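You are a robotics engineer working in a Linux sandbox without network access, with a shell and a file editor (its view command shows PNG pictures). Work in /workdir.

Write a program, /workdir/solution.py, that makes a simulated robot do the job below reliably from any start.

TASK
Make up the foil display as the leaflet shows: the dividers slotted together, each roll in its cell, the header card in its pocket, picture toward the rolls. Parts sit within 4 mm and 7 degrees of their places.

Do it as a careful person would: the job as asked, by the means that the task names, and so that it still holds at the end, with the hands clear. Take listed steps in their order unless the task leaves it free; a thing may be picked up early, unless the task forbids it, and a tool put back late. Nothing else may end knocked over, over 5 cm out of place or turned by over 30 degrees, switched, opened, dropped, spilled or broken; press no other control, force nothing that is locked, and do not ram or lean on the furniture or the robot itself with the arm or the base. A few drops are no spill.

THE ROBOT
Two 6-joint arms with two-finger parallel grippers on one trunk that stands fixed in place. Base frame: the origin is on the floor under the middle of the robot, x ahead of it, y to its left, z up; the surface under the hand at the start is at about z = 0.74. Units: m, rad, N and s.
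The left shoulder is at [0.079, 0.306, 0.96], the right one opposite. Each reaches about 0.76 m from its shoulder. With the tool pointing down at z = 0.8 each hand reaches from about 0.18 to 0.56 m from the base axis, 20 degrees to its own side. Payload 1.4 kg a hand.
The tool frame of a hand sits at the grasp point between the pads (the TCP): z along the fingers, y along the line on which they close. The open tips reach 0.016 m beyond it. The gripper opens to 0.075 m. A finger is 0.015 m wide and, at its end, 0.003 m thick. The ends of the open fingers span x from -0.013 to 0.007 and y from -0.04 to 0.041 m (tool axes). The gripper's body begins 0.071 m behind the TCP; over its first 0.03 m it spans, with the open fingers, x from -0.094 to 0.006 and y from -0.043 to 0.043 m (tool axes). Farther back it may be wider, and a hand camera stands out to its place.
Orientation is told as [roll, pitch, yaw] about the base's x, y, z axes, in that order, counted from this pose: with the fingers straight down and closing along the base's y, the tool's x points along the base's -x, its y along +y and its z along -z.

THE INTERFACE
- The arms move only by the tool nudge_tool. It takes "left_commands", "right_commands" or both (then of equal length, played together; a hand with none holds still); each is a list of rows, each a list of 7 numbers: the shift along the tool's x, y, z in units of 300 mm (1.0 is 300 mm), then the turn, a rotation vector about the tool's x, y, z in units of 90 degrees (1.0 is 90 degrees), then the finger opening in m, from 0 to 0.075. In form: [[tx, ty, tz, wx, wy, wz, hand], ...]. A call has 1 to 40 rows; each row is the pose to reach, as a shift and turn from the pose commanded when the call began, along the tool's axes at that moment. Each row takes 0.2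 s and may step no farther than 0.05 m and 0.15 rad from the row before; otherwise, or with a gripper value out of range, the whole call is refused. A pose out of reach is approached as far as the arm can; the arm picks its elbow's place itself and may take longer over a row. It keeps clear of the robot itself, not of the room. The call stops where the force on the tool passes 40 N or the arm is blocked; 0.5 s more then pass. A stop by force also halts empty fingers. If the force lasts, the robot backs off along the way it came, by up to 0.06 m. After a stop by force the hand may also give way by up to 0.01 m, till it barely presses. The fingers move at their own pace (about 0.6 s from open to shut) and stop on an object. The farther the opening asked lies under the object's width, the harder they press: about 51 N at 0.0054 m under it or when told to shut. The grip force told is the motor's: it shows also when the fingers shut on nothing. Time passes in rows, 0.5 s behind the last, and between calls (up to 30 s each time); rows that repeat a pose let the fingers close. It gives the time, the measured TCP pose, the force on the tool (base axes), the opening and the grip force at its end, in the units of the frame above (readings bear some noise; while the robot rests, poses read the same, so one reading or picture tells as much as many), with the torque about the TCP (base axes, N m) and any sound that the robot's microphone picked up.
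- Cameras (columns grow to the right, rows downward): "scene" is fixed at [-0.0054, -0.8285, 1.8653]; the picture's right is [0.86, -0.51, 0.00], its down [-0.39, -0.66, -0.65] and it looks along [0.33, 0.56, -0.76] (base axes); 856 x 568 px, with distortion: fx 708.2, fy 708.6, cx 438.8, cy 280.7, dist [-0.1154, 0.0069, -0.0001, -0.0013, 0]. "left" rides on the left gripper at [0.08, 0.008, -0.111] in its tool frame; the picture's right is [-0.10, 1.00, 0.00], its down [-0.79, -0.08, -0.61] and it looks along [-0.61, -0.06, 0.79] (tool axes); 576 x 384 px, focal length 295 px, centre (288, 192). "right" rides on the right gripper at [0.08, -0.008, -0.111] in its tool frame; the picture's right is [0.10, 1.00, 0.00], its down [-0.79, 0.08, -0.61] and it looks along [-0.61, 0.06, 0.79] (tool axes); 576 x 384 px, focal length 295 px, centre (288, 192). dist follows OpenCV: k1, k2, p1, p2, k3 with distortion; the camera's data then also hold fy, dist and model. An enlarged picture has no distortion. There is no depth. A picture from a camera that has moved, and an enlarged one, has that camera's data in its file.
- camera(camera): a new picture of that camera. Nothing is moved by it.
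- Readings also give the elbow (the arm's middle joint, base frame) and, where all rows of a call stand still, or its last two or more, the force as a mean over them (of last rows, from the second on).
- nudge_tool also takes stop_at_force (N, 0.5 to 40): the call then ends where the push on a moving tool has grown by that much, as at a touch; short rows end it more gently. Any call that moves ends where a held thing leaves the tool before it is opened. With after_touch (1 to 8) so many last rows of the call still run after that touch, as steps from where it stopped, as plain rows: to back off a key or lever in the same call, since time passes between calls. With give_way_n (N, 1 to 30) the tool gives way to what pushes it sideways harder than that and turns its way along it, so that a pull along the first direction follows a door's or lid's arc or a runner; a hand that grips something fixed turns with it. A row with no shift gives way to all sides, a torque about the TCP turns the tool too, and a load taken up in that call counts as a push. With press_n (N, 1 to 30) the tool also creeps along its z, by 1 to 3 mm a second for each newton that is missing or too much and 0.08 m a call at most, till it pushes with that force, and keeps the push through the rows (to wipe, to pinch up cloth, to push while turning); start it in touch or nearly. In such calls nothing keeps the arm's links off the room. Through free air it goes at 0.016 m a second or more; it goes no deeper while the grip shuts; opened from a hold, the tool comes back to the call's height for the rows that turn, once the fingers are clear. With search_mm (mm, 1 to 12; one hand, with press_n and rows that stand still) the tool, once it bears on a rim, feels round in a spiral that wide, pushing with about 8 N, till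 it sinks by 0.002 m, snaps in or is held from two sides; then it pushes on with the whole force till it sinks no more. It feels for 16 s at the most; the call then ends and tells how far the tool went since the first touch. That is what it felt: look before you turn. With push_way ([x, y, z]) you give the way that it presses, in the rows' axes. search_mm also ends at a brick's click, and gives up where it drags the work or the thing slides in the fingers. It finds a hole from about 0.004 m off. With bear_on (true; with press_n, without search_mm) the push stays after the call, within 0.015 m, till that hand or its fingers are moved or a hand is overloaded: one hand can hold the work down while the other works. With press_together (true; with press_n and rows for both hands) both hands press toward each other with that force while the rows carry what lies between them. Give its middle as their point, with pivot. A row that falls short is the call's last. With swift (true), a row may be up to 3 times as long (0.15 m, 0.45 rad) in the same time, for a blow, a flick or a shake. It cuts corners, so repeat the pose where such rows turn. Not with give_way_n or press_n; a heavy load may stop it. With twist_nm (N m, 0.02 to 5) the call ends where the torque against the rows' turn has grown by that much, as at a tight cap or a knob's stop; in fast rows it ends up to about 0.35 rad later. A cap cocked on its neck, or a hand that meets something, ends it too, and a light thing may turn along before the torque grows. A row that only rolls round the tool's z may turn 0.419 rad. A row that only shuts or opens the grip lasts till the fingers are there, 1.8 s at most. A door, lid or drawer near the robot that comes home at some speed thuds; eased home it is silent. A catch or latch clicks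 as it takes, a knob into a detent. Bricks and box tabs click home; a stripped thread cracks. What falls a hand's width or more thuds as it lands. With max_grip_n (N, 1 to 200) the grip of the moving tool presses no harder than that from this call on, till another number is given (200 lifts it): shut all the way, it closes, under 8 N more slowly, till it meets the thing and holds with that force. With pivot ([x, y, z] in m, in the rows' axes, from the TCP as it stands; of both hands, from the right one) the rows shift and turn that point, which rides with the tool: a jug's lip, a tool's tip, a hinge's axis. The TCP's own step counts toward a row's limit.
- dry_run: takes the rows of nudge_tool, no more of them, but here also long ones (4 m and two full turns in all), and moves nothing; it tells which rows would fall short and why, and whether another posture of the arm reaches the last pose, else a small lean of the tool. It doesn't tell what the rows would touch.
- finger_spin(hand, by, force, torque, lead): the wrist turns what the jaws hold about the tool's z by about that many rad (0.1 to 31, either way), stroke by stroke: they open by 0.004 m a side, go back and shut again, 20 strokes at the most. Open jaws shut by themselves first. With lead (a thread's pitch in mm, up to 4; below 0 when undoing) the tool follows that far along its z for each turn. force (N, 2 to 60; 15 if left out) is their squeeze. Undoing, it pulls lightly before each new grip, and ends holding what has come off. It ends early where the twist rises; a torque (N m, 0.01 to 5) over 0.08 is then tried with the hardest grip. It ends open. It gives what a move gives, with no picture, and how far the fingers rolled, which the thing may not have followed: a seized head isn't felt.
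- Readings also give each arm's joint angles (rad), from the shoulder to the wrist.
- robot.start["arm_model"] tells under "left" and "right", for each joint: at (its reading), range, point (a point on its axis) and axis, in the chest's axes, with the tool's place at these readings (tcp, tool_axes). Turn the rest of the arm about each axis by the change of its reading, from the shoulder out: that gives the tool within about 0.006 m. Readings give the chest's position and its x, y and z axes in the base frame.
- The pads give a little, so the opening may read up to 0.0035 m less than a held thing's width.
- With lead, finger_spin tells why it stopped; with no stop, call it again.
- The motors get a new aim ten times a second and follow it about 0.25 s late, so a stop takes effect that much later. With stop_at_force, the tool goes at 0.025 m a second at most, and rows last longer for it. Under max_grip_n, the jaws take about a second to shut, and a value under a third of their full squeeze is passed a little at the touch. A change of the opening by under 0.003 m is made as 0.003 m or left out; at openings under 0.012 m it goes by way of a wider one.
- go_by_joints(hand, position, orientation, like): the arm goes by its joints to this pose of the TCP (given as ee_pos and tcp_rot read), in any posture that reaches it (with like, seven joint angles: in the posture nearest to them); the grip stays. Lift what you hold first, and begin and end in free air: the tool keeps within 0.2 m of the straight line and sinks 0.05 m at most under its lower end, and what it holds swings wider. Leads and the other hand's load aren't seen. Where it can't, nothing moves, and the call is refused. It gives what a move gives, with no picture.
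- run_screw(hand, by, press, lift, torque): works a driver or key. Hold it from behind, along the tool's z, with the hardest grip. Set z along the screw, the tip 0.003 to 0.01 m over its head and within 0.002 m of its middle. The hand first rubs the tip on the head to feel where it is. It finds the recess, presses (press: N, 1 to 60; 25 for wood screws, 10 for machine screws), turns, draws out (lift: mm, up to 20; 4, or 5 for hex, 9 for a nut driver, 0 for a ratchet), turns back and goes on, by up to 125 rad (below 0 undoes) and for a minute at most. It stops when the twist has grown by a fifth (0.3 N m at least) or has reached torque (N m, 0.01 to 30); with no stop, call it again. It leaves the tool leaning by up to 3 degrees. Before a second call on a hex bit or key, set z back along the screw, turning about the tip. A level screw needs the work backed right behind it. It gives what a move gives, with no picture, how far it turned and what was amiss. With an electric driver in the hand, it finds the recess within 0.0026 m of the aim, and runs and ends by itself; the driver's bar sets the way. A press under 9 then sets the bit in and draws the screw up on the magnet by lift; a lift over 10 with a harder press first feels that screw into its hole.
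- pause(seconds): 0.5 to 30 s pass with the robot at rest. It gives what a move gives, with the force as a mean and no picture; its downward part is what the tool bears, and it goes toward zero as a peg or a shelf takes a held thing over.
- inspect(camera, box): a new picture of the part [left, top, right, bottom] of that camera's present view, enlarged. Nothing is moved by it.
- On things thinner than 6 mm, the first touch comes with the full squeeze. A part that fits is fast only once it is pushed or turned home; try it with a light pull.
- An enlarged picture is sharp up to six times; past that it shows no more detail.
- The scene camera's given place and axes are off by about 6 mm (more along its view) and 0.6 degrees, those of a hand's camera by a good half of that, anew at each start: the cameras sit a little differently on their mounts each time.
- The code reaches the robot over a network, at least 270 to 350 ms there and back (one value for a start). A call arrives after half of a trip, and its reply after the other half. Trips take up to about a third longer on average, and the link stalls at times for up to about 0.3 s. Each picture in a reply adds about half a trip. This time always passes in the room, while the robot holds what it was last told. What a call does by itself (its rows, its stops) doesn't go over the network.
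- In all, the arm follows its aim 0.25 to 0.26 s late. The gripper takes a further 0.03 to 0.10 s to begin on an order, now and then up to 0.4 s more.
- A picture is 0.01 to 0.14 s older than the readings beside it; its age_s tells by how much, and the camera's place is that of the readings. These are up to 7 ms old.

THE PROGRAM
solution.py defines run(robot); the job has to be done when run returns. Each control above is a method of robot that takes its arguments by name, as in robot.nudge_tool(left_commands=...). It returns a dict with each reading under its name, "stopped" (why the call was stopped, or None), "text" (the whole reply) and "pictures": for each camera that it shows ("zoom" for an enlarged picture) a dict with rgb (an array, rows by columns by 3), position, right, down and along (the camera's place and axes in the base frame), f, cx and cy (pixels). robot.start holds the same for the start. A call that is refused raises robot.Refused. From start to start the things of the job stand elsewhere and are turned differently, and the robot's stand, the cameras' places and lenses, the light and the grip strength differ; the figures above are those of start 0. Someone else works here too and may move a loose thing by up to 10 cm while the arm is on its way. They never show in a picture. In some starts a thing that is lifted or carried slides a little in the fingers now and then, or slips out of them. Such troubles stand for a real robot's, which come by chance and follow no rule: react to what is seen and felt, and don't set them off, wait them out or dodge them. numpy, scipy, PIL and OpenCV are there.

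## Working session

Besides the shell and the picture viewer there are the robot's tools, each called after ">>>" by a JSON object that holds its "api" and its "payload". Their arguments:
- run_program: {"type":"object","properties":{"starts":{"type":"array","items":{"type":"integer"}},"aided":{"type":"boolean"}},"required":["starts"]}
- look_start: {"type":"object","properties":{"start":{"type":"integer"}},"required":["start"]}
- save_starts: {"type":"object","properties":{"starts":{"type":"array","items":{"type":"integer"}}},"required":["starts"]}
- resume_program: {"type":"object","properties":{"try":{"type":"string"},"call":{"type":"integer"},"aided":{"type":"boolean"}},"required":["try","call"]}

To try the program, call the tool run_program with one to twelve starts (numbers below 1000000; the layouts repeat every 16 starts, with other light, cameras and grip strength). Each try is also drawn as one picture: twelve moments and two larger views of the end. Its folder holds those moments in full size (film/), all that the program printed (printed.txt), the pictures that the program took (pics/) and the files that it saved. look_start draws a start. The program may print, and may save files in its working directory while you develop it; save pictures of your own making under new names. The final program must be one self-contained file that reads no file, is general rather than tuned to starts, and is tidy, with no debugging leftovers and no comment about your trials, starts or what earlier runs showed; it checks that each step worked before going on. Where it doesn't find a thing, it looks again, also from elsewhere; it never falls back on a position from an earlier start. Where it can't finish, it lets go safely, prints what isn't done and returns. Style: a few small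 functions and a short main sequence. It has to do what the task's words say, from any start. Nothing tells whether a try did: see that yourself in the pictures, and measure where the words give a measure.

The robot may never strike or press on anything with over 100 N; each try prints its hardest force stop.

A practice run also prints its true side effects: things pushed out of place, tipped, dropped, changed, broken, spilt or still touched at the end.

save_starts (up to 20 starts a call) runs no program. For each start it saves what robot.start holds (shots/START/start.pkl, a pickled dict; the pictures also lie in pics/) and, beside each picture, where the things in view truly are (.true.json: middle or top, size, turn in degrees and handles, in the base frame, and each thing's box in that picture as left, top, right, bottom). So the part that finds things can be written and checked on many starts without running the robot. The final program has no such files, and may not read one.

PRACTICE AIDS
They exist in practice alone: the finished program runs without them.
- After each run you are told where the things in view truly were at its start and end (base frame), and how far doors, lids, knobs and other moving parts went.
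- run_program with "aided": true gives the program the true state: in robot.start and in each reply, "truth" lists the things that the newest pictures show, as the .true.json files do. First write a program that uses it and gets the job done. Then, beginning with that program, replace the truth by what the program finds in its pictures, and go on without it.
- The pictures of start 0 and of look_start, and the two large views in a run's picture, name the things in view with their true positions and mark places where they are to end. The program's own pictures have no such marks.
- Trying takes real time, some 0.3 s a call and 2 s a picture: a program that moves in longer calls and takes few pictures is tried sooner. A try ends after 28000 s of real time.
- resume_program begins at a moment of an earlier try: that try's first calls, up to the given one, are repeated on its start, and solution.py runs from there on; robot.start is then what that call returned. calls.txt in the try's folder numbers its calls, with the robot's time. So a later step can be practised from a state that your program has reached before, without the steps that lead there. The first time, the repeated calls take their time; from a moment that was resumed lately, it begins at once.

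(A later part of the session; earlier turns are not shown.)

```bash
cd /workdir && cat src/e_bench.py src/f_plan.py
```

```text
# ---------------------------------------------------------------- the bench

class Bench:
    """The arms and all that is known of the things on the table."""

    def __init__(self, robot):
        self.robot = robot
        self.left, self.right = Arm(robot, "left"), Arm(robot, "right")
        self.left.partner, self.right.partner = self.right, self.left
        self.box, self.rest, self.card = make_box(), make_rest(), make_card()
        self.dividers = [make_divider(f"divider {index + 1}", index < 2) for index in range(4)]
        self.rolls = [make_roll(colour) for colour in COLOURS]
        for index, part in enumerate(self.dividers + [self.card]):
            part.holder, part.place = self.rest, pose(45 * index - 90, 0, 6, yaw=-90)
        self.homes = {}

    def things(self):
        """Every thing whose pose is known."""
        every = [self.box, self.rest, self.card] + self.dividers + self.rolls
        return [thing for thing in every if getattr(thing.holder or thing, "place", True) is not None]

    def group(self, base):
        """A base with the parts that stand in it, each with its place."""
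        parts = self.dividers + self.rolls + [self.card]
        return [(base, np.eye(4))] + [(part, part.place) for part in parts if part.holder is base]

    def scene(self, *without):
        return [(thing, thing.pose) for thing in self.things() if thing not in without]

    def look(self, arm, points=None, window=None):
        """A picture by that arm's camera, enlarged on the points or on a window of pixels."""
        camera = arm.pose @ arm.mount
        if points is not None:
            seen = apply(inv(camera), points)
            pixels = arm.focal * seen[:, :2] / np.maximum(seen[:, 2:], 1) + arm.centre
            low = np.clip(pixels.min(0) - 15, 0, [480, 320])
            window = np.r_[low, np.clip(pixels.max(0) + 15, low + [96, 64], [576, 384])]
        if window is None:
            picture = self.robot.camera(camera=arm.name)["pictures"][arm.name]
        else:
            picture = self.robot.inspect(camera=arm.name, box=[int(edge) for edge in window])["pictures"]["zoom"]
        return View(picture, camera, self.left.hulls() + self.right.hulls())


def split_scene(bench, base, where, rolls):
    """A thing with its dividers and these rolls, and all the other things, as they would lie with it at where."""
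    group = [(body, place) for body, place in bench.group(base) if body in [base] + bench.dividers + rolls]
    others = [] if base.place is None else bench.scene(*dict(group))
    return group, [(body, where @ inv(base.pose) @ at) for body, at in others]


def match(bench, view, base, guess, doubt, **options):
    """Fits a thing to a view. Rolls have play, and serve only for a first fit of the box that they fill."""
    filling = bench.rolls * all(roll.holder is base for roll in bench.rolls)
    group, others = split_scene(bench, base, guess, filling)
    where, share = fit([view], group, guess, doubt, others, **options)
    if filling:
        group, others = split_scene(bench, base, where, [])
        where, own = fit_edges([view], group, where, levelled(where), (6, 6, 2.5, 0.6, 0.6, 1.5), others, (7, 4, 3))
        share = (share + own) / 2
    return where, share


def sight(bench, view, thing, guess, doubt):
    """Where the view shows a thing that should be near the guess."""
    where, share = match(bench, view, thing, guess, doubt)
    if share < 0.5:
        raise Trouble(f"the {thing.name} is not where it was")
    return where


def hunt(bench, arm, base):
    """Searches the table for the box or the rest, from one place after another."""
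    across = 0 if base is bench.box else 250
    places = [(x, y + across) for x, y in ((480, 0), (390, 0), (560, 0), (450, 110), (450, -110))]
    arm.opening = 75
    for x, y in places if base.place is None else [base.pose[:2, 3]] + places:
        target = np.array([x, y, TABLE + 20])
        arm.travel(arm.vantage(target, 440, arm.azimuth(target), 15))
        view = bench.look(arm)
        guess, score = search(view, bench.group(base), (270, 700, across - 200, across + 200), range(-64, 65, 8))
        if score > 0.45:
            where, share = max((match(bench, view, base, start, (12, 12, 15, 4, 4, 5), enough=0.8)
                                for start in (guess, guess @ pose(yaw=-90 * np.sign(bearing(guess[:, 0]))))),
                               key=lambda result: result[1])
            if share > 0.55:
                return base.put(where)
    raise Trouble(f"the {base.name} is not to be seen")


def find_fingertips(views, mount):
    """The rays to the two open fingertips, which are what stays dark in all of the views."""
    grey, rays = np.max([view.rgb.mean(2) for view in views], 0), []
    for centre in views[0].pixels(apply(inv(mount), FINGERTIPS)):
        grid = centre + np.stack(np.meshgrid(*[np.arange(-40, 40, 0.25)] * 2), -1)
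        patch = np.uint8(np.minimum(sample(grey, grid), np.percentile(grey, 30)))
        labels = cv2.connectedComponents(cv2.threshold(patch, 0, 1, cv2.THRESH_BINARY_INV | cv2.THRESH_OTSU)[1])[1]
        rows, columns = np.nonzero(labels == np.bincount(labels[labels > 0]).argmax())
        apex = grid[rows, columns][rows < rows.min() + 12].mean(0)
        rays.append(views[0].rays(apex))
    return np.array(rays)


def solve_offsets(bench, sightings, mounts, fingertips):
    """Sets the joint offsets, camera mounts and box pose that best explain the sightings; gives the worst miss."""
    first = bench.box.pose

    def misses(values):
        bench.box.put(pose(*(first[:2, 3] + 50 * values[:2]), TABLE, bearing(first[:, 0]) + 10 * values[2]))
        rows = []
        for arm, own in zip(mounts, values[3:].reshape(-1, 12)):
            arm.set_offsets(own[:6] * [1, 1, 1.2, 4, 3, 3])
            arm.mount = mounts[arm] @ from_step(own[6:] * [3, 3, 5, 0.35, 0.35, 0.35])
            if arm in fingertips:
                seen = apply(inv(arm.mount), FINGERTIPS)
                rows.append((seen / seen[:, 2:] - fingertips[arm]).ravel() / 0.002)
        for arm, angles, seen in sightings:
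            where = arm.pose_at(angles) @ arm.mount @ seen
            rows.append(step_between(bench.box.pose, where) / [1, 1, 1, 0.3, 0.3, 0.3])
        return np.concatenate([values] + rows)

    values = least_squares(misses, np.zeros(3 + 12 * len(mounts)), ftol=1e-3).x
    return np.abs(misses(values)[len(values):]).max()


def calibrate(bench):
    """Learns where the hands truly are by looking at the box from many postures."""
    mounts = {arm: arm.mount for arm in (bench.right, bench.left)}
    for _ in range(3):
        sightings, fingertips = [], {}
        for arm in mounts:
            arm.partner.park()
            hunt(bench, arm, bench.box)
            views = []
            for turn, tilt, distance in ((0, 25, 420), (45, 20, 360), (40, 5, 330), (0, 40, 420), (0, 5, 330),
                                         (-50, 5, 330), (-35, 25, 380)):
                target = bench.box.pose[:3, 3] + [0, 0, 20]
                arm.travel(arm.vantage(target, distance, arm.azimuth(target) + turn * arm.side, tilt))
                views.append(bench.look(arm, window=(144, 0, 432, 192)))
                where, share = fit(views[-1:], bench.group(bench.box), bench.box.pose, (12, 12, 12, 3, 3, 3),
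                                   enough=0.8, tries=16)
                if share > 0.65:
                    sightings.append((arm, arm.angles, inv(views[-1].camera) @ where))
                    solve_offsets(bench, sightings, mounts, fingertips)
            fingertips[arm] = find_fingertips(views, mounts[arm])
        enough = all(sum(sighting[0] is arm for sighting in sightings) >= 4 for arm in mounts)
        if enough and solve_offsets(bench, sightings, mounts, fingertips) < 5:
            return
    raise Trouble("the hands could not be calibrated")



def look_around(bench, near):
    """Views of the table from one place after another, the nearest first."""
    places = ((400, -200), (540, -150), (540, -330), (330, -330), (330, -80), (580, 0), (450, -450),
              (380, 130), (500, 270))
    for x, y in sorted(places, key=lambda place: norm(np.subtract(place, near))):
        yield view_of(bench, np.array([x, y, TABLE + 64]), 380)


def view_of(bench, target, distance, turn=0):
    """A view of the target by the hand on whose side it lies, steep where the robot's stand would hide it."""
    arm = bench.left if target[1] > 40 else bench.right
    arm.partner.park()
    arm.opening = 75
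    arm.travel(arm.vantage(target, distance, arm.azimuth(target) + turn, min(10 + abs(turn) / 3, target[0] / 4 - 70)))
    return bench.look(arm)


def survey(bench):
    """Finds the rolls that stand on the table."""
    best = {roll: 0.15 for roll in bench.rolls if roll.holder is None}
    for roll in best:
        roll.put(None)
    for view in itertools.islice(look_around(bench, (430, -220)), 7):
        for roll, (score, where) in zip(bench.rolls, spot_rolls(view, (230, 800, -520, 160))):
            if score > best.get(roll, np.inf):
                best[roll] = score
                roll.put(where)
        if min(best.values(), default=1) > 0.45:
            return


def seek(bench, part, near):
    """Finds a part however it lies: first by its colour, then by its edges as seen from two sides."""
    part.put(None)
    tried = []
    for view in look_around(bench, near):
        for spot in stray_spots(view, stray_colour(view, part, bench.scene())):
            if all(norm(spot - old) > 50 for old in tried):
                tried.append(spot)
                views = [view_of(bench, spot, 300, turn) for turn in (-40, 40)]
                colours = [stray_colour(view, part, bench.scene()) for view in views]
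                where, share = max((fit(views, [(part, pose(*-part.middle))], guess @ pose(*part.middle),
                                        (5, 5, 5, 8, 8, 8), bench.scene(), tries=4)
                                    for guess in stray_poses(views, colours, part, spot)), key=lambda result: result[1])
                say('seek', part.name, spot, '%.2f' % share, where[:3, 3], where[:3, 2] * 10, truth(part.name.split()[0]))
                if share > 0.5:
                    return part.put(where @ pose(*-part.middle))


def find(bench, arm, base, turns=(0,)):
    """Takes new looks at the box or the rest, near where it is thought to be; gives them in one frame."""
    target, views = base.pose[:3, 3] + [0, 0, 20], []
    arm.opening = 75
    for turn in turns:
        arm.travel(arm.vantage(target, 380, arm.azimuth(target) + turn, 20))
        views.append(bench.look(arm, apply(base.pose, 1.5 * base.corners)))
        where = sight(bench, views[-1], base, base.pose, (12, 12, 5, 1.5, 1.5, 6))
        if len(views) == 1:
            base.put(levelled(where))
        views[-1].camera = base.pose @ inv(where) @ views[-1].camera
    return views


# ---------------------------------------------------------------- planning

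ROLL_OPENING, ROLL_GRIP, CARD_GRIP, SLOT_PLAY = 54, 37, 95, 7


def fingers_at(x, y, z, yaw=0, tilt=20):
    """The tool pose that has its fingertips at this point."""
    return hand_pose(x, y, z, yaw, tilt) @ pose(z=-16)


class Job:
    """How a part goes into the box.

    seat is its pose in the box and grip the tool's pose on the part. The other poses count from
    the seat: the part is first looked at in entry, is steered to within play of start, and then
    goes through the stages, after each of which it has to be seen within leeway of its way.
    """

    def __init__(self, part, arm, seat, grip, entry, start, play, stages, leeway):
        self.part, self.arm, self.seat, self.grip = part, arm, seat, grip
        self.entry, self.start, self.play, self.stages = entry, start, play, stages
        self.leeway, self.is_done = leeway, False

    def can_seat(self, box, span=503):
        steps = (np.eye(4), pose(z=13) @ self.entry)
        return all(self.arm.reaches(box @ self.seat @ step @ self.grip, span) for step in steps)


def on_corner(corner, x, y, z, lean):
    """The pose of a flat part that leans, with its lowest corner at x, y, z."""
    return pose(x, y, z, pitch=lean * np.sign(corner)) @ pose(-corner)


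def divider_job(bench, index):
    """One corner dips in first and is drawn against the wall, so that the other end clears the far wall."""
    aside = PITCH / 2 * (-1) ** index
    seat = pose(MIDDLE + aside, 0, FLOOR, yaw=-90) if index < 2 else pose(MIDDLE, -aside, FLOOR)
    way = [on_corner(-62, x, 0, z, lean) for x, z, lean in (
        (-60.5, 35 if index < 2 else 41, 4), (-60.5, 29, 4), (-66, 28, 4), (-65.5, 22.5, 4), (-62.5, 20, 1.5))]
    stages = [way[1:], [pose(z=10)], [pose(z=-1)]]
    return Job(bench.dividers[index], bench.left, seat, fingers_at(0, 0, 18), pose(z=15) @ way[0],
               way[0], 1.1, stages, (5, 4, 3.5))


def roll_job(bench, index):
    """The roll is held by its upper half, and slides the last of the way by itself."""
    seat = pose(MIDDLE + PITCH * (1 - index // 3), PITCH * (1 - index % 3), FLOOR, yaw=45)
    return Job(bench.rolls[index], bench.right, seat, fingers_at(0, 0, ROLL_GRIP, tilt=40), pose(z=73),
               pose(z=43), 1.1, [[pose(z=30)], [pose(z=21)]], (12, 12, 6))


def card_job(bench):
    """One corner is led to the pocket's tall back wall and down it, and is then drawn against the pocket's end."""
    way = [on_corner(61.5, *place) for place in (
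        (55, -3.7, 43, 3.5), (54, -3.7, 33, 3.5), (54, 3.5, 32.5, 3.5), (56, 4.5, 30, 3.5), (57, 2, 26, 3.5),
        (67, 1.5, 27, 3.5), (66, 1, 22.5, 3.5), (63.5, 0.5, 19, 1))]
    stages = [way[1:3], way[3:5], way[5:], [pose(z=-1)]]
    return Job(bench.card, bench.left, pose(64.8, 0, FLOOR, yaw=-90), fingers_at(0, 0, CARD_GRIP, tilt=25),
               pose(0, 12, 8) @ way[0], way[0], 1.9, stages, (6, 5.5, 3.5))


def list_jobs(bench):
    """The leaflet's steps."""
    return ([divider_job(bench, index) for index in range(4)] + [roll_job(bench, index) for index in range(9)]
            + [card_job(bench)])


def above(thing, where, grip, gap):
    """The gripping pose, raised till the fingertips are gap above the top of a thing that stands there."""
    depth = apply(where, thing.corners)[:, 2].max() - apply(where @ grip, [0, 0, 16])[2]
    return pose(z=depth + gap) @ where @ grip


def can_take(arm, thing, where, grip, span=503):
    return arm.reaches(where @ grip, span) and arm.reaches(above(thing, where, grip, 20), span)


def plan_rest(bench, job):
    """The place, along its own length, to which the rest has to be drawn for the card to be in reach."""
    for pull, tilt in sorted(itertools.product(range(0, 200, 10), (25, 20, 10, 0)), key=lambda p: p[0] - 3 * p[1]):
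        where, job.grip = levelled(bench.rest.pose) @ pose(-pull), fingers_at(0, 0, CARD_GRIP, tilt=tilt)
        on_table = apply(where, bench.rest.corners)[:, 0].min() > 225
        if on_table and can_take(job.arm, job.part, where @ job.part.place, job.grip, 490):
            return where
    raise Trouble("the header card cannot be brought within reach")


def plan_box(bench, jobs, others, turns):
    """The cheapest way for the box, past the other things, to a place at which all these jobs are in reach."""
    start = levelled(bench.box.pose)
    points = np.vstack([apply(thing.pose, thing.points[::3]) for thing in others])
    steps = [(np.array(step), norm(np.multiply(step, [1, 1, 2])))
             for step in itertools.product((-10, 0, 10), (-10, 0, 10), turns)]
    queue, ways = [(0, (0, 0, 0), None)], {None: []}
    while queue:
        cost, move, last = heapq.heappop(queue)
        if move in ways:
            continue
        where = pose(*move[:2]) @ start @ pose(yaw=move[2])
        ways[move] = ways[last] + [where]
        outside = np.abs(apply(inv(where), points)[:, :2]) - bench.box.corners[-1, :2]
        room = (norm(np.maximum(outside, 0), axis=1) + np.minimum(outside.max(1), 0)).min()
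        if room > 15 and all(job.can_seat(where, 488) for job in reversed(jobs)):
            return ways[move]
        if where[0, 3] > 345 and -20 <= move[2] <= 60 and cost < 700:
            for step, length in steps:
                heapq.heappush(queue, (cost + length * (1 + np.exp((15 - room) / 5)), tuple(move + step), move))
    raise Trouble("the box cannot be brought within reach")


def room_for(points, things):
    """How far, up to 10 mm, the points stay from the things and the table."""
    near = [thing for thing in things if norm(thing.pose[:2, 3] - points[:, :2].mean(0)) < 280]
    return min([thing.distance(points) for thing in near] + [points[:, 2].min() - TABLE, 10])


def plan_drag(bench, jobs):
    """An empty hand, what it holds the box by (a wall, or a full box's middle roll), its grip, and its way."""
    box, sides = bench.box, [side for side in (1, -1) if bench.rolls[4 - side].holder is not bench.box]
    others = [other for other in bench.things() if box not in (other, other.holder)]
    thing, way = box if sides else bench.rolls[4], plan_box(bench, jobs, others, (-5, 0, 5) if sides else [0])
    holds = [(-48, 64.6 * side, 16, 0) for side in sides] or [(0, 0, 52, -90), (0, 0, 52, 0)]
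    places, options = [where @ inv(box.pose) @ thing.pose for where in way], []
    for arm, tilt, hold in itertools.product((bench.left, bench.right), (25, 18, 40, 10), holds):
        grip, hand = fingers_at(*hold, tilt), hand_points(22)
        reached = list(itertools.takewhile(lambda place: can_take(arm, thing, place, grip, 505), places))
        if arm.opening and len(reached) > 1:
            room = min(room_for(apply(place @ grip, hand), others) for place in reached[::3] + reached[-1:])
            options.append((room + 10 * len(reached) / len(way), arm, thing, grip, way[:len(reached)]))
    if not options:
        raise Trouble("the box is out of reach")
    return max(options, key=lambda option: option[0])[1:]


def plan_roll(bench, job):
    """Sets the job's grip, and turns the round roll's frame, so that the hand has reach and room."""
    roll, arm, box, hand = job.part, job.arm, levelled(bench.box.pose), hand_points(ROLL_OPENING)
    others, options = [thing for thing in bench.things() if thing is not roll], []
    for tilt in range(20, 56, 5):
        job.grip = fingers_at(0, 0, ROLL_GRIP, tilt=tilt)
        at_seat = apply(box @ job.seat @ job.stages[-1][-1] @ job.grip, hand)
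        room = room_for(at_seat, [thing for thing in others if thing.is_round and thing.holder is None])
        for turn in range(-70, 71, 10) if job.can_seat(box, 495) else ():
            where = pose(*roll.pose[:2, 3], TABLE, arm.azimuth(roll.pose[:, 3]) + turn)
            if can_take(arm, roll, where, job.grip, 497):
                lens = above(roll, where, job.grip, 27) @ arm.mount[:, 3]
                view = room_for(np.linspace(lens[:3], apply(where, roll.middle), 20), others)
                clear = min(room, room_for(apply(where @ job.grip, hand), others))
                merit = clear + 0.1 * view - 0.25 * tilt - 0.04 * abs(turn)
                options.append((merit, job.grip, where))
    if not options:
        raise Trouble(f"the {roll.name} is out of reach")
    _, job.grip, where = max(options, key=lambda option: option[0])
    roll.put(where)


def standing_tilt(grip):
    """The tool's tilt at which a roll, held by its sides in that grip, stands upright."""
    return (bearing(grip[2, [2, 0]]) + 90) % 180 - 90


def plan_rescue(bench, roll):
    """The arm, opening and grip with which to take a fallen roll, and the tilt at which it then stands, if any."""
    middle, axis = apply(roll.pose, roll.middle), roll.pose[:3, 2] * np.sign(roll.pose[2, 2])
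    others, options = [thing for thing in bench.things() if thing is not roll], []
    for arm, turn, tilt, along in itertools.product((bench.right, bench.left), range(-112, 113, 4),
                                                    (-35, -15, 0, 15, 30, 50), (0, 18)):
        tool = hand_pose(*middle + along * axis, arm.azimuth(middle) + turn, tilt) @ pose(z=-11)
        grip, skew = inv(roll.pose) @ tool, abs(axis @ tool[:3, 1])
        opening = ROLL_OPENING if skew < 0.036 else 75 if skew > 0.995 and not along else None
        if opening and can_take(arm, roll, roll.pose, grip, 500):
            upright = standing_tilt(grip) if opening < 75 and -44 < standing_tilt(grip) < 59 else None
            room = min(room_for(apply(tool, hand_points(opening)), others), 6)
            merit = room + 4 * (upright is not None) - 0.15 * along - 0.01 * abs(turn) - 5 * skew * (opening < 75)
            options.append((merit, arm, opening, grip, upright))
    if not options:
        raise Trouble(f"the {roll.name} lies out of reach")
    return max(options, key=lambda option: option[0])[1:]


def plan_set_down(bench, arm, roll, grip, upright):
    """The tool pose that sets a held roll on the nearest roomy spot, upright or else lying."""
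    others, hand = [thing for thing in bench.things() if thing is not roll], hand_points(75)
    tilt = upright
    if upright is None:
        tilt = (bearing(inv(grip)[[2, 0], 2]) % 180 - 90) * (abs(grip[2, 1]) < 0.5)
    options = []
    for x, y, turn in itertools.product(range(310, 500, 30), range(-400, 121, 30), range(-100, 101, 25)):
        tool = hand_pose(x, y, 0, arm.azimuth([x, y]) + turn, tilt)
        tool[2, 3] = TABLE + 2 - apply(tool @ inv(grip), roll.points)[:, 2].min()
        if all(arm.reaches(pose(z=lift) @ tool, 495) for lift in (0, 80)):
            spot = np.array([[x, y, TABLE + 25]])
            gap = min(min(thing.distance(spot) for thing in others), 75 if upright is not None else 130)
            options.append((gap - 0.1 * norm((tool - roll.pose)[:2, 3]) - 0.05 * abs(turn), tool))
    for _, tool in sorted(options, key=lambda option: -option[0]):
        if room_for(apply(tool, hand), others) > 3:
            return tool
    raise Trouble(f"there is no room to stand the {roll.name} up")


def push_stances(bench, base, way):
    """Openings and tool poses for a push along x on a wall at x = 0: with both fingertips, or the side of one."""
    height, lean = (8, 0) if base is bench.rest else (22, 15)
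    sideways = [(6, pose(-9, 0, height, pitch=-lean) @ fingers_at(0, 0, 0, yaw, tilt))
                for tilt in (15, 0) for yaw in (-90, 90)]
    if base is bench.rest:
        return sideways
    return [(50, fingers_at(-7, 0, 24, tilt=tilt)) for tilt in (45, 35, 25)] + sideways * int(way == 0)


def strokes(bench, base, gap):
    """The pushes that would narrow the gap, the best first: the base's new pose, the opening and the tool's stops."""
    sideways = abs(gap[1]) > 22 or gap[0] < 22 and base is bench.box
    for axis, aside in itertools.product((1, 0) if sideways else (0,), (0, -10, 10, -20, 20)):
        shift = np.copysign(max(abs(gap[axis]), 20), gap[axis]) * np.eye(2)[axis]
        turn = np.clip(gap[5], -0.35 * norm(shift), 0.35 * norm(shift))
        goal, way = base.pose @ pose(*shift, yaw=turn), bearing(shift)
        wall = pose(MIDDLE * axis, yaw=way) @ pose(-base.corners[:, axis].max(), aside - 40 * turn / norm(shift))
        for opening, stance in push_stances(bench, base, way):
            start, touch = base.pose @ wall @ pose(-15) @ stance, wall @ stance
            yield goal, opening, [pose(z=60) @ start, start, base.pose @ touch, pose(z=3) @ goal @ touch]


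def plan_push(bench, base, gap):
    """A stroke that meets nothing else, the header card least of all, and the arm for it."""
    others = [thing for thing in bench.things() if base not in (thing, thing.holder) or thing is bench.card]
    for (goal, opening, stops), arm in itertools.product(strokes(bench, base, gap), (bench.left, bench.right)):
        if arm.opening and all(arm.reaches(stop) for stop in stops):
            room = min(room_for(apply(stop, hand_points(opening)), others) for stop in stops[:3])
            loose = [thing for thing in others if thing.holder is not base]
            passes = room_for(apply(goal @ pose(z=10), base.points), loose) > 5
            if room > (8 if base is bench.box else 4) and passes and "would meet" not in arm.hindrance(stops):
                return arm, opening, stops, goal
    raise Trouble(f"the {base.name} cannot be pushed back")
```

```bash
cd /workdir && cat src/g_work.py src/h_job.py src/z_main.py
```

```text
# ---------------------------------------------------------------- handling

def carrying_height(thing):
    return TABLE + 150 if thing.is_round else TRAVEL


def clear_of_card(bench, thing, grip):
    """The grip, leaned away from the tall card where that stands next to the thing."""
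    if thing is not bench.dividers[3] or thing.holder is not bench.rest:
        return grip
    return pose(0, 0, 30, roll=14 * np.sign(thing.place[0, 1])) @ pose(0, 0, -30) @ grip


def reach_round(arm, goal):
    """Lowers the open fingers to the goal, and once more if they stray without landing; tells if they are there."""
    arm.shift(goal)
    for _ in range(2):
        gap = (arm.pose - goal)[:3, 3]
        if norm(gap) > 4.5 and gap[2] < 10:
            arm.shift(pose(z=13) @ goal, goal, pace=3)
    return norm((arm.pose - goal)[:3, 3]) < 6.5


def grasp(bench, arm, thing, grip, opening):
    """Looks at a thing from just above, comes down on it and shuts the fingers."""
    base, approach = thing.holder or thing, clear_of_card(bench, thing, grip)
    arm.opening = opening
    arm.travel(above(thing, thing.pose, approach, 39), carrying_height(thing))
    arm.move(pose(z=-12) @ arm.aim, pace=4)
    base.put(sight(bench, bench.look(arm), base, base.pose, (7, 7, 4, 1.5, 1.5, 2)))
    arm.shift(above(thing, thing.pose, approach, 9), pace=3)
    if not reach_round(arm, thing.pose @ approach):
        raise Trouble(f"the fingers do not get round the {thing.name}")
    if approach is not grip:
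        arm.shift(thing.pose @ between(approach, grip, 0.85))
    arm.grip(0, max_grip_n=30)
    say('grasped', thing.name, 'w %.1f' % arm.width, step_between(thing.pose @ grip, arm.pose))
    if not arm.holds(thing):
        raise Trouble(f"the fingers missed the {thing.name}")


def let_go(arm, opening, rise=35):
    arm.grip(opening)
    arm.move(pose(z=rise) @ arm.aim, pace=8)


def drag(bench, arm, thing, grip, way):
    """Slides the box or the rest along a way of poses, holding it by thing."""
    base, opening = thing.holder or thing, 46 if thing.is_round else 22
    arm.partner.park()
    grasp(bench, arm, thing, grip, opening)
    stops = [pose(z=1) @ where @ inv(levelled(base.pose)) @ arm.pose for where in way[2:-1:2] + way[-1:]]
    arm.shift(*stops, pace=10)
    arm.shift(stops[-1], pace=10)
    arm.move(between(arm.pose, arm.aim, 0.6))
    let_go(arm, opening)
    base.put(way[-1])
    find(bench, arm, base)


def turn_to_reach(arm, divider, grip):
    if not can_take(arm, divider, divider.pose, grip):
        divider.place = divider.place @ pose(yaw=180)


def arrange(bench, jobs):
    """Brings the rest and the box within reach for the jobs that are left."""
    left, card, coming = bench.left, jobs[-1], [job for job in jobs if not job.is_done]
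    waiting = [job for job in jobs if job.part.holder is bench.rest and left.opening]
    for span in range(497, 506, 2) if len(waiting) == 5 else [506] * 5:
        rest = levelled(bench.rest.pose)
        if card in waiting and not can_take(left, card.part, rest @ card.part.place, card.grip, span):
            goal = plan_rest(bench, card)
            if norm((goal - bench.rest.pose)[:2, 3]) > 5:
                turn_to_reach(left, waiting[0].part, waiting[0].grip)
                drag(bench, left, waiting[0].part, waiting[0].grip, [goal @ pose(-SLOT_PLAY)])
        elif not all(job.can_seat(levelled(bench.box.pose), span) for job in coming):
            drag(bench, *plan_drag(bench, coming))
        else:
            return
    raise Trouble("the box and the rest cannot be brought within reach")


def push_back(bench, base):
    """Pushes the box or the rest till it stands near where it stood before it was drawn up."""
    for _ in range(6):
        hunt(bench, bench.left, base)
        base.put(levelled(base.pose))
        gap = step_between(base.pose, bench.homes[base])
        say('push', base.name, gap)
        if norm(gap[:2]) < 35 and abs(gap[5]) < 22:
            return
        bench.left.park()
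        arm, opening, (over, start, touch, end), goal = plan_push(bench, base, gap)
        arm.opening = opening
        arm.travel(over)
        arm.shift(pose(z=20) @ start, pace=8)
        arm.shift(start)
        arm.shift(touch, end, pace=5, stop_at_force=20)
        arm.move(over @ inv(touch) @ arm.pose, pace=8)
        base.put(goal)
        bench.right.park()
    raise Trouble(f"the {base.name} is not back in its place")


class Watcher:
    """The idle arm, posted to see a seat from the side of the hand that works there.

    The hand that holds the tall card cannot see the box, so the card is watched from two posts.
    Each post is kept with the box's pose as it is seen from there.
    """

    def __init__(self, bench, job):
        self.bench, self.job, self.arm = bench, job, job.arm.partner
        box = levelled(bench.box.pose)
        yaw = bearing((box @ job.seat)[:, 0]) - 90 * self.arm.side
        yaw += np.clip(self.arm.azimuth(box[:, 3]) - yaw, -15, 15)
        stands = (([45, 0, 30], 65), ([10, -15, 30], 0)) if job.part is bench.card else (([0, 0, 30], 0),)
        self.arm.opening, self.posts = 75, []
        for target, turn in stands:
            self.posts.append([self.plan_post(box, apply(box, target), yaw + turn), box])
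        self.arm.travel(self.posts[-1][0])

    def room_at(self, post, work):
        """How clear, up to 40 mm, a post and the way from the one before keep of the other hand's poses."""
        arm, worker = self.arm, self.job.arm
        way = [between(last, post, share) for last, _ in self.posts for share in (0.5, 0.75)] + [post]
        gap = min(cdist(arm.outline(own), worker.outline(other)).min() for own in way for other in work)
        nearer = [pose(26, -30 * arm.side) @ own for own in way for _ in work]
        report = arm.robot.dry_run(**arm.rows(nearer), **worker.rows(work * len(way)))["text"]
        return min(gap, 40) - 40 * ("would meet" in report)

    def plan_post(self, box, target, yaw):
        """The first post that keeps well clear of the working arm, or else the clearest."""
        job, options = self.job, []
        work = [box @ job.seat @ pose(z=z) @ job.grip for z in (job.entry[2, 3] + 15, 0)]
        for outward, distance in itertools.product((0, 15, 30, 45), (430, 470)):
            with contextlib.suppress(Trouble):
                post = self.arm.vantage(target, distance, yaw - outward * self.arm.side, 28)
                options.append((self.room_at(post, work), post))
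                if options[-1][0] == 40:
                    break
        if not options:
            raise Trouble(f"the {self.arm.name} camera cannot get to see the box")
        return max(options, key=lambda option: option[0])[1]

    def views(self):
        """Two views, brought into one frame by the box that both show."""
        bench, box, job, views = self.bench, self.bench.box, self.job, []
        field = np.vstack([corners(-75, 75, -70, 70, 0, 110), apply(job.seat @ job.start, job.part.corners)])
        if len(self.posts) == 1:
            views.append(bench.look(job.arm, apply(box.pose, field)))
            box.put(sight(bench, views[0], box, box.pose, (5, 5, 4, 1.5, 1.5, 1.5)))
        self.posts.reverse()
        for post in self.posts:
            if norm(step_between(self.arm.aim, post[0])) > 10:
                self.arm.travel(post[0])
            views.append(bench.look(self.arm, apply(post[1], field)))
            post[1] = sight(bench, views[-1], box, post[1], (6, 6, 5, 1.5, 1.5, 1.5))
            views[-1].camera = box.pose @ inv(post[1]) @ views[-1].camera
        return views

    def measure(self):
        """Finds how the part sits in the hand."""
        arm, part = self.job.arm, self.job.part
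        if not arm.holds(part):
            raise Trouble(f"the {part.name} is not in the hand")
        views, held, others = self.views(), [(part, part.place)], self.bench.scene(part)
        where, share = fit(views, held, arm.pose, (3, 1.5, 3, 1.5, 2, 1.5), others, enough=0.92, tries=5)
        if share < 0.65:
            wider, better = fit(views, held, arm.pose, (7, 2, 7, 2, 12, 2), others, tries=20)
            if better > share + 0.05:
                where, share = wider, better
        if part is self.bench.card:
            edge_on = min(views, key=lambda view: abs(apply(inv(part.pose), view.camera[:3, 3])[1]))
            where = fit([edge_on], held, where, (0.01, 1.5, 0.01, 3, 0.01, 3), others, enough=0.93, tries=4)[0]
        if share > 0.35:
            part.put(where @ part.place, arm)


def check_seat(bench, job, views):
    """Marks the job as done if the views show its part at home."""
    part, seat = job.part, bench.box.pose @ job.seat
    where, share = fit(views, [(part, np.eye(4))], seat, (1.5, 1.5, 6, 2, 3, 1), bench.scene(part), enough=0.7)
    say('seat', part.name, '%.2f' % share, step_between(seat, where))
    if share > 0.5:
        part.put(where, bench.box)
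        job.is_done = max(miss(part, seat)[:3]) < 3.2
    if job.is_done:
        part.place = job.seat


def miss(part, goal):
    """How far a part's foot is from where goal has it: lengthwise, sideways, above and below."""
    feet = np.outer([-62, 62], [not part.is_round, 0, 0])
    offsets = apply(inv(goal) @ part.pose, feet) - feet
    return np.r_[np.abs(offsets[:, :2]).max(0), offsets[:, 2].max(), -offsets[:, 2].min()]


def lead(bench, job, watcher, *way, pace):
    """Moves the held part through poses counted from its seat, looks, and gives its miss from the last."""
    job.arm.shift(*[bench.box.pose @ job.seat @ step @ inv(job.part.place) for step in way], pace=pace)
    watcher.measure()
    say('lead', job.part.name, '%.0f' % way[-1][2, 3], step_between(bench.box.pose @ job.seat @ way[-1], job.part.pose), 'grip', step_between(inv(job.grip), job.part.place), 'F', _STATE['reply'][job.arm.name + '_ft_force'][2])
    return miss(job.part, bench.box.pose @ job.seat @ way[-1])


def steer(bench, job, watcher, goal, play):
    """Brings the held part to the goal, always from above, so that the joints trail alike.

    Tells whether it got there without landing on something.
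    """
    aim = goal
    for _ in range(7):
        lead(bench, job, watcher, pose(z=13) @ aim, aim, pace=1.5)
        seat = bench.box.pose @ job.seat
        gaps = miss(job.part, seat @ goal)
        if gaps[2] > 12 or job.arm.upthrust > 20:
            return False
        if norm(gaps[:2]) < play and max(gaps[2:]) < 1.6 * play:
            break
        aim = between(inv(seat) @ job.part.pose, goal, 0.75 if max(gaps) < 2 else 1)
    return True


def descend(bench, job, watcher):
    """Leads the held part down stage by stage; tells whether it got through all of them."""
    for stage in job.stages:
        excess = lead(bench, job, watcher, *stage, pace=1.5)[:3] - job.leeway
        if max(excess) > 0 and all(excess < (2, 5, 2)):
            excess = lead(bench, job, watcher, stage[-1], pace=1.5)[:3] - job.leeway
        if max(excess) > 0:
            say('STUCK', excess)
            return False
    return True


def insert(bench, job, watcher):
    for _ in range(3):
        steer(bench, job, watcher, job.entry, 3.5)
        if steer(bench, job, watcher, job.start, job.play) and descend(bench, job, watcher):
            return
        clear = bench.box.pose @ job.seat @ pose(z=15) @ job.entry @ inv(job.part.place)
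        job.arm.move(pose(z=clear[2, 3] - job.arm.pose[2, 3]) @ job.arm.pose, clear, pace=6)
    raise Trouble(f"the {job.part.name} does not go in")


def stand_up(bench, roll):
    """Takes a fallen roll and stands it on the table, or lays it where that can be done next."""
    arm, opening, grip, upright = plan_rescue(bench, roll)
    goal = plan_set_down(bench, arm, roll, grip, upright)
    say('rescue', arm.name, opening, upright, (roll.pose @ grip)[:3, 3], 'to', goal[:3, 3])
    arm.partner.park()
    grasp(bench, arm, roll, grip, opening)
    roll.put(None)
    arm.move(pose(z=40) @ arm.aim, pace=6)
    arm.travel(pose(z=40) @ goal, TABLE + 160)
    arm.shift(pose(z=15) @ goal)
    arm.shift(goal, pace=3)
    let_go(arm, opening, 70)
    roll.put(goal @ inv(grip))
    arm.park()


def stands(roll):
    return abs(roll.pose[2, 2]) > 0.97 and apply(roll.pose, roll.middle)[2] < TABLE + 40


def pick_up(bench, job):
    arm, part = job.arm, job.part
    if part.place is None:
        raise Trouble(f"the {part.name} is not to be seen")
    if part.is_round:
        for _ in range(2):
            if not stands(part):
                stand_up(bench, part)
        plan_roll(bench, job)
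    elif part.holder is bench.rest and part is not bench.card:
        turn_to_reach(arm, part, job.grip)
    grasp(bench, arm, part, job.grip, 22 if part in bench.dividers else ROLL_OPENING)
    rise = 45 if part.holder is bench.box else 25
    part.holder, part.place = arm, inv(job.grip)
    arm.move(pose(z=rise) @ arm.aim, pace=6)


def put_in(bench, job):
    """Carries the part to the box, a roll well away from the table's edge, and seats it."""
    arm, part = job.arm, job.part
    watcher = Watcher(bench, job)
    goal = bench.box.pose @ job.seat @ pose(z=15) @ job.entry @ job.grip
    arm.travel(goal, carrying_height(part), inland=440 if part.is_round else 0)
    insert(bench, job, watcher)
    let_go(arm, 43 if part.is_round else 14, 65 if part is bench.card else 35)
    part.put(None)
    check_seat(bench, job, watcher.views())


def set_down(bench, job):
    """Leaves a part that did not go in on a free spot of the table."""
    arm, part = job.arm, job.part
    goal = plan_set_down(bench, arm, part, inv(part.place), standing_tilt(inv(part.place)) if part.is_round else 20)
    arm.travel(pose(z=40) @ goal)
    arm.shift(goal, pace=3)
    let_go(arm, 75, 70)
    part.put(None)


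# ---------------------------------------------------------------- the job

def take_stock(bench, job, is_thorough):
    """After a mishap: lifts the hands and finds the things anew."""
    part, near = job.part, job.arm.pose[:2, 3]
    if part.holder is job.arm and not job.arm.holds(part):
        part.put(None)
    for arm in (job.arm, job.arm.partner):
        if part.holder is not arm:
            let_go(arm, min(arm.width + 10, 75) if arm.opening == 0 else arm.opening)
        arm.park()
    idle = job.arm.partner
    hunt(bench, idle, bench.box)
    if part.holder is job.arm:
        if not part.is_round or norm(step_between(inv(job.grip), part.place)) < 14:
            job.grip = inv(part.place)
            return
        idle.park()
        set_down(bench, job)
        job.arm.park()
    if part.holder is not bench.rest:
        check_seat(bench, job, find(bench, idle, bench.box, (25, -25)))
    if not part.is_round:
        idle.park()
        hunt(bench, bench.left, bench.rest)
    elif not job.is_done:
        part.put(None)
        survey(bench)
    if part.place is None or part.holder is None and is_thorough:
        seek(bench, part, near)


def complete(bench, jobs, job):
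    for attempt in range(6):
        try:
            if attempt:
                take_stock(bench, job, attempt % 2 == 0)
            if not job.is_done:
                arrange(bench, jobs)
                if job.part.holder is not job.arm:
                    pick_up(bench, job)
                put_in(bench, job)
        except Trouble as trouble:
            print(f"Trying again: {trouble}.")
            say('TROUBLE', trouble)
        if job.is_done:
            return
    raise Trouble(f"the {job.part.name} could not be put in")


def check_again(bench, job):
    """A last look at a part that was in, now that the box has been pushed."""
    if job.is_done:
        views = find(bench, bench.left, bench.box, (25, -25))
        job.is_done = False
        check_seat(bench, job, views)


def clear_up(bench, jobs):
    """Empties the hands, puts back what was drawn up and parks the arms; says what of that fails."""
    steps = [(set_down, bench, job) for job in jobs if job.part.holder is job.arm] + [(bench.right.park,)]
    steps += [(push_back, bench, base) for base in bench.homes]
    steps += [(check_again, bench, jobs[-1]), (bench.left.park,), (bench.right.park,)]
    for step, *arguments in steps:
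        try:
            step(*arguments)
        except (Trouble, bench.robot.Refused) as trouble:
            print(f"Not done: {trouble}.")


def run(robot):
    bench = Bench(robot)
    jobs = list_jobs(bench)
    try:
        calibrate(bench)
        hunt(bench, bench.left, bench.rest)
        bench.homes = {base: levelled(base.pose) for base in (bench.rest, bench.box)}
        bench.left.park()
        survey(bench)
        for arm, own_jobs in itertools.groupby(jobs, lambda job: job.arm):
            arm.partner.park()
            for job in own_jobs:
                say('JOB', job.part.name)
                complete(bench, jobs, job)
    except (Trouble, robot.Refused) as trouble:
        print(f"Stopped: {trouble}.")
    clear_up(bench, jobs)
    missing = [job.part.name for job in jobs if not job.is_done]
    print(f"Not put in: {', '.join(missing)}." if missing else "The display is made up.")
```

```bash
cd /workdir && ls runs/056_start106 runs/056_start106/film; cat runs/056_start106/printed.txt; ls runs/056_start106/pics | tail -40; sed -n 95,135p runs/056_start106/calls.txt
```

```text
runs/056_start106:
calls.txt
film
film.png
pics
printed.txt
solution.py

runs/056_start106/film:
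00_0s.png
01_39s.png
02_78s.png
03_126s.png
04_183s.png
05_263s.png
06_418s.png
07_580s.png
08_757s.png
09_889s.png
10_1042s.png
11_1204s.png
Trying again: something slipped from the left hand.
Trying again: the divider 1 is not to be seen.
Trying again: the divider 1 is not to be seen.
Trying again: the divider 1 is not to be seen.
Trying again: the divider 1 is not to be seen.
Trying again: the divider 1 is not to be seen.
Stopped: the divider 1 could not be put in.
Not done: the box cannot be pushed back.
Not put in: divider 1, divider 2, divider 3, divider 4, gold roll, silver roll, orange roll, red roll, pink roll, purple roll, blue roll, green roll, black roll, header card.
622_right.json
622_right.png
625_right.json
625_right.png
631_left.json
631_left.png
634_left.json
634_left.png
637_left.json
637_left.png
642_right.json
642_right.png
645_right.json
645_right.png
648_right.json
648_right.png
651_right.json
651_right.png
654_right.json
654_right.png
659_left.json
659_left.png
662_left.json
662_left.png
668_right.json
668_right.png
671_right.json
671_right.png
674_right.json
674_right.png
677_right.json
677_right.png
682_left.json
682_left.png
695_left.json
695_left.png
698_left.json
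698_left.png
710_left.json
710_left.png
95 157.0 s nudge_tool
96 157.3 s dry_run
97 162.4 s nudge_tool
98 162.8 s inspect
99 163.5 s dry_run
100 166.9 s nudge_tool
101 168.6 s nudge_tool
102 169.0 s camera
103 171.8 s nudge_tool
104 174.5 s nudge_tool
105 176.9 s nudge_tool
106 179.0 s nudge_tool
107 179.4 s dry_run
108 179.8 s dry_run
109 182.9 s nudge_tool
110 183.2 s dry_run
111 187.0 s nudge_tool
112 188.0 s go_by_joints
113 189.5 s nudge_tool
114 191.6 s nudge_tool
115 191.9 s dry_run
116 196.4 s nudge_tool
117 197.7 s nudge_tool
118 199.7 s nudge_tool
119 200.1 s dry_run
120 203.2 s nudge_tool
121 203.5 s dry_run
122 206.8 s nudge_tool
123 207.2 s camera
124 210.3 s dry_run
125 212.9 s nudge_tool
126 213.3 s inspect
127 214.0 s dry_run
128 217.4 s nudge_tool
129 217.8 s inspect
130 219.3 s dry_run
131 222.9 s nudge_tool
132 223.3 s dry_run
133 226.0 s nudge_tool
134 226.3 s camera
135 229.2 s dry_run
```

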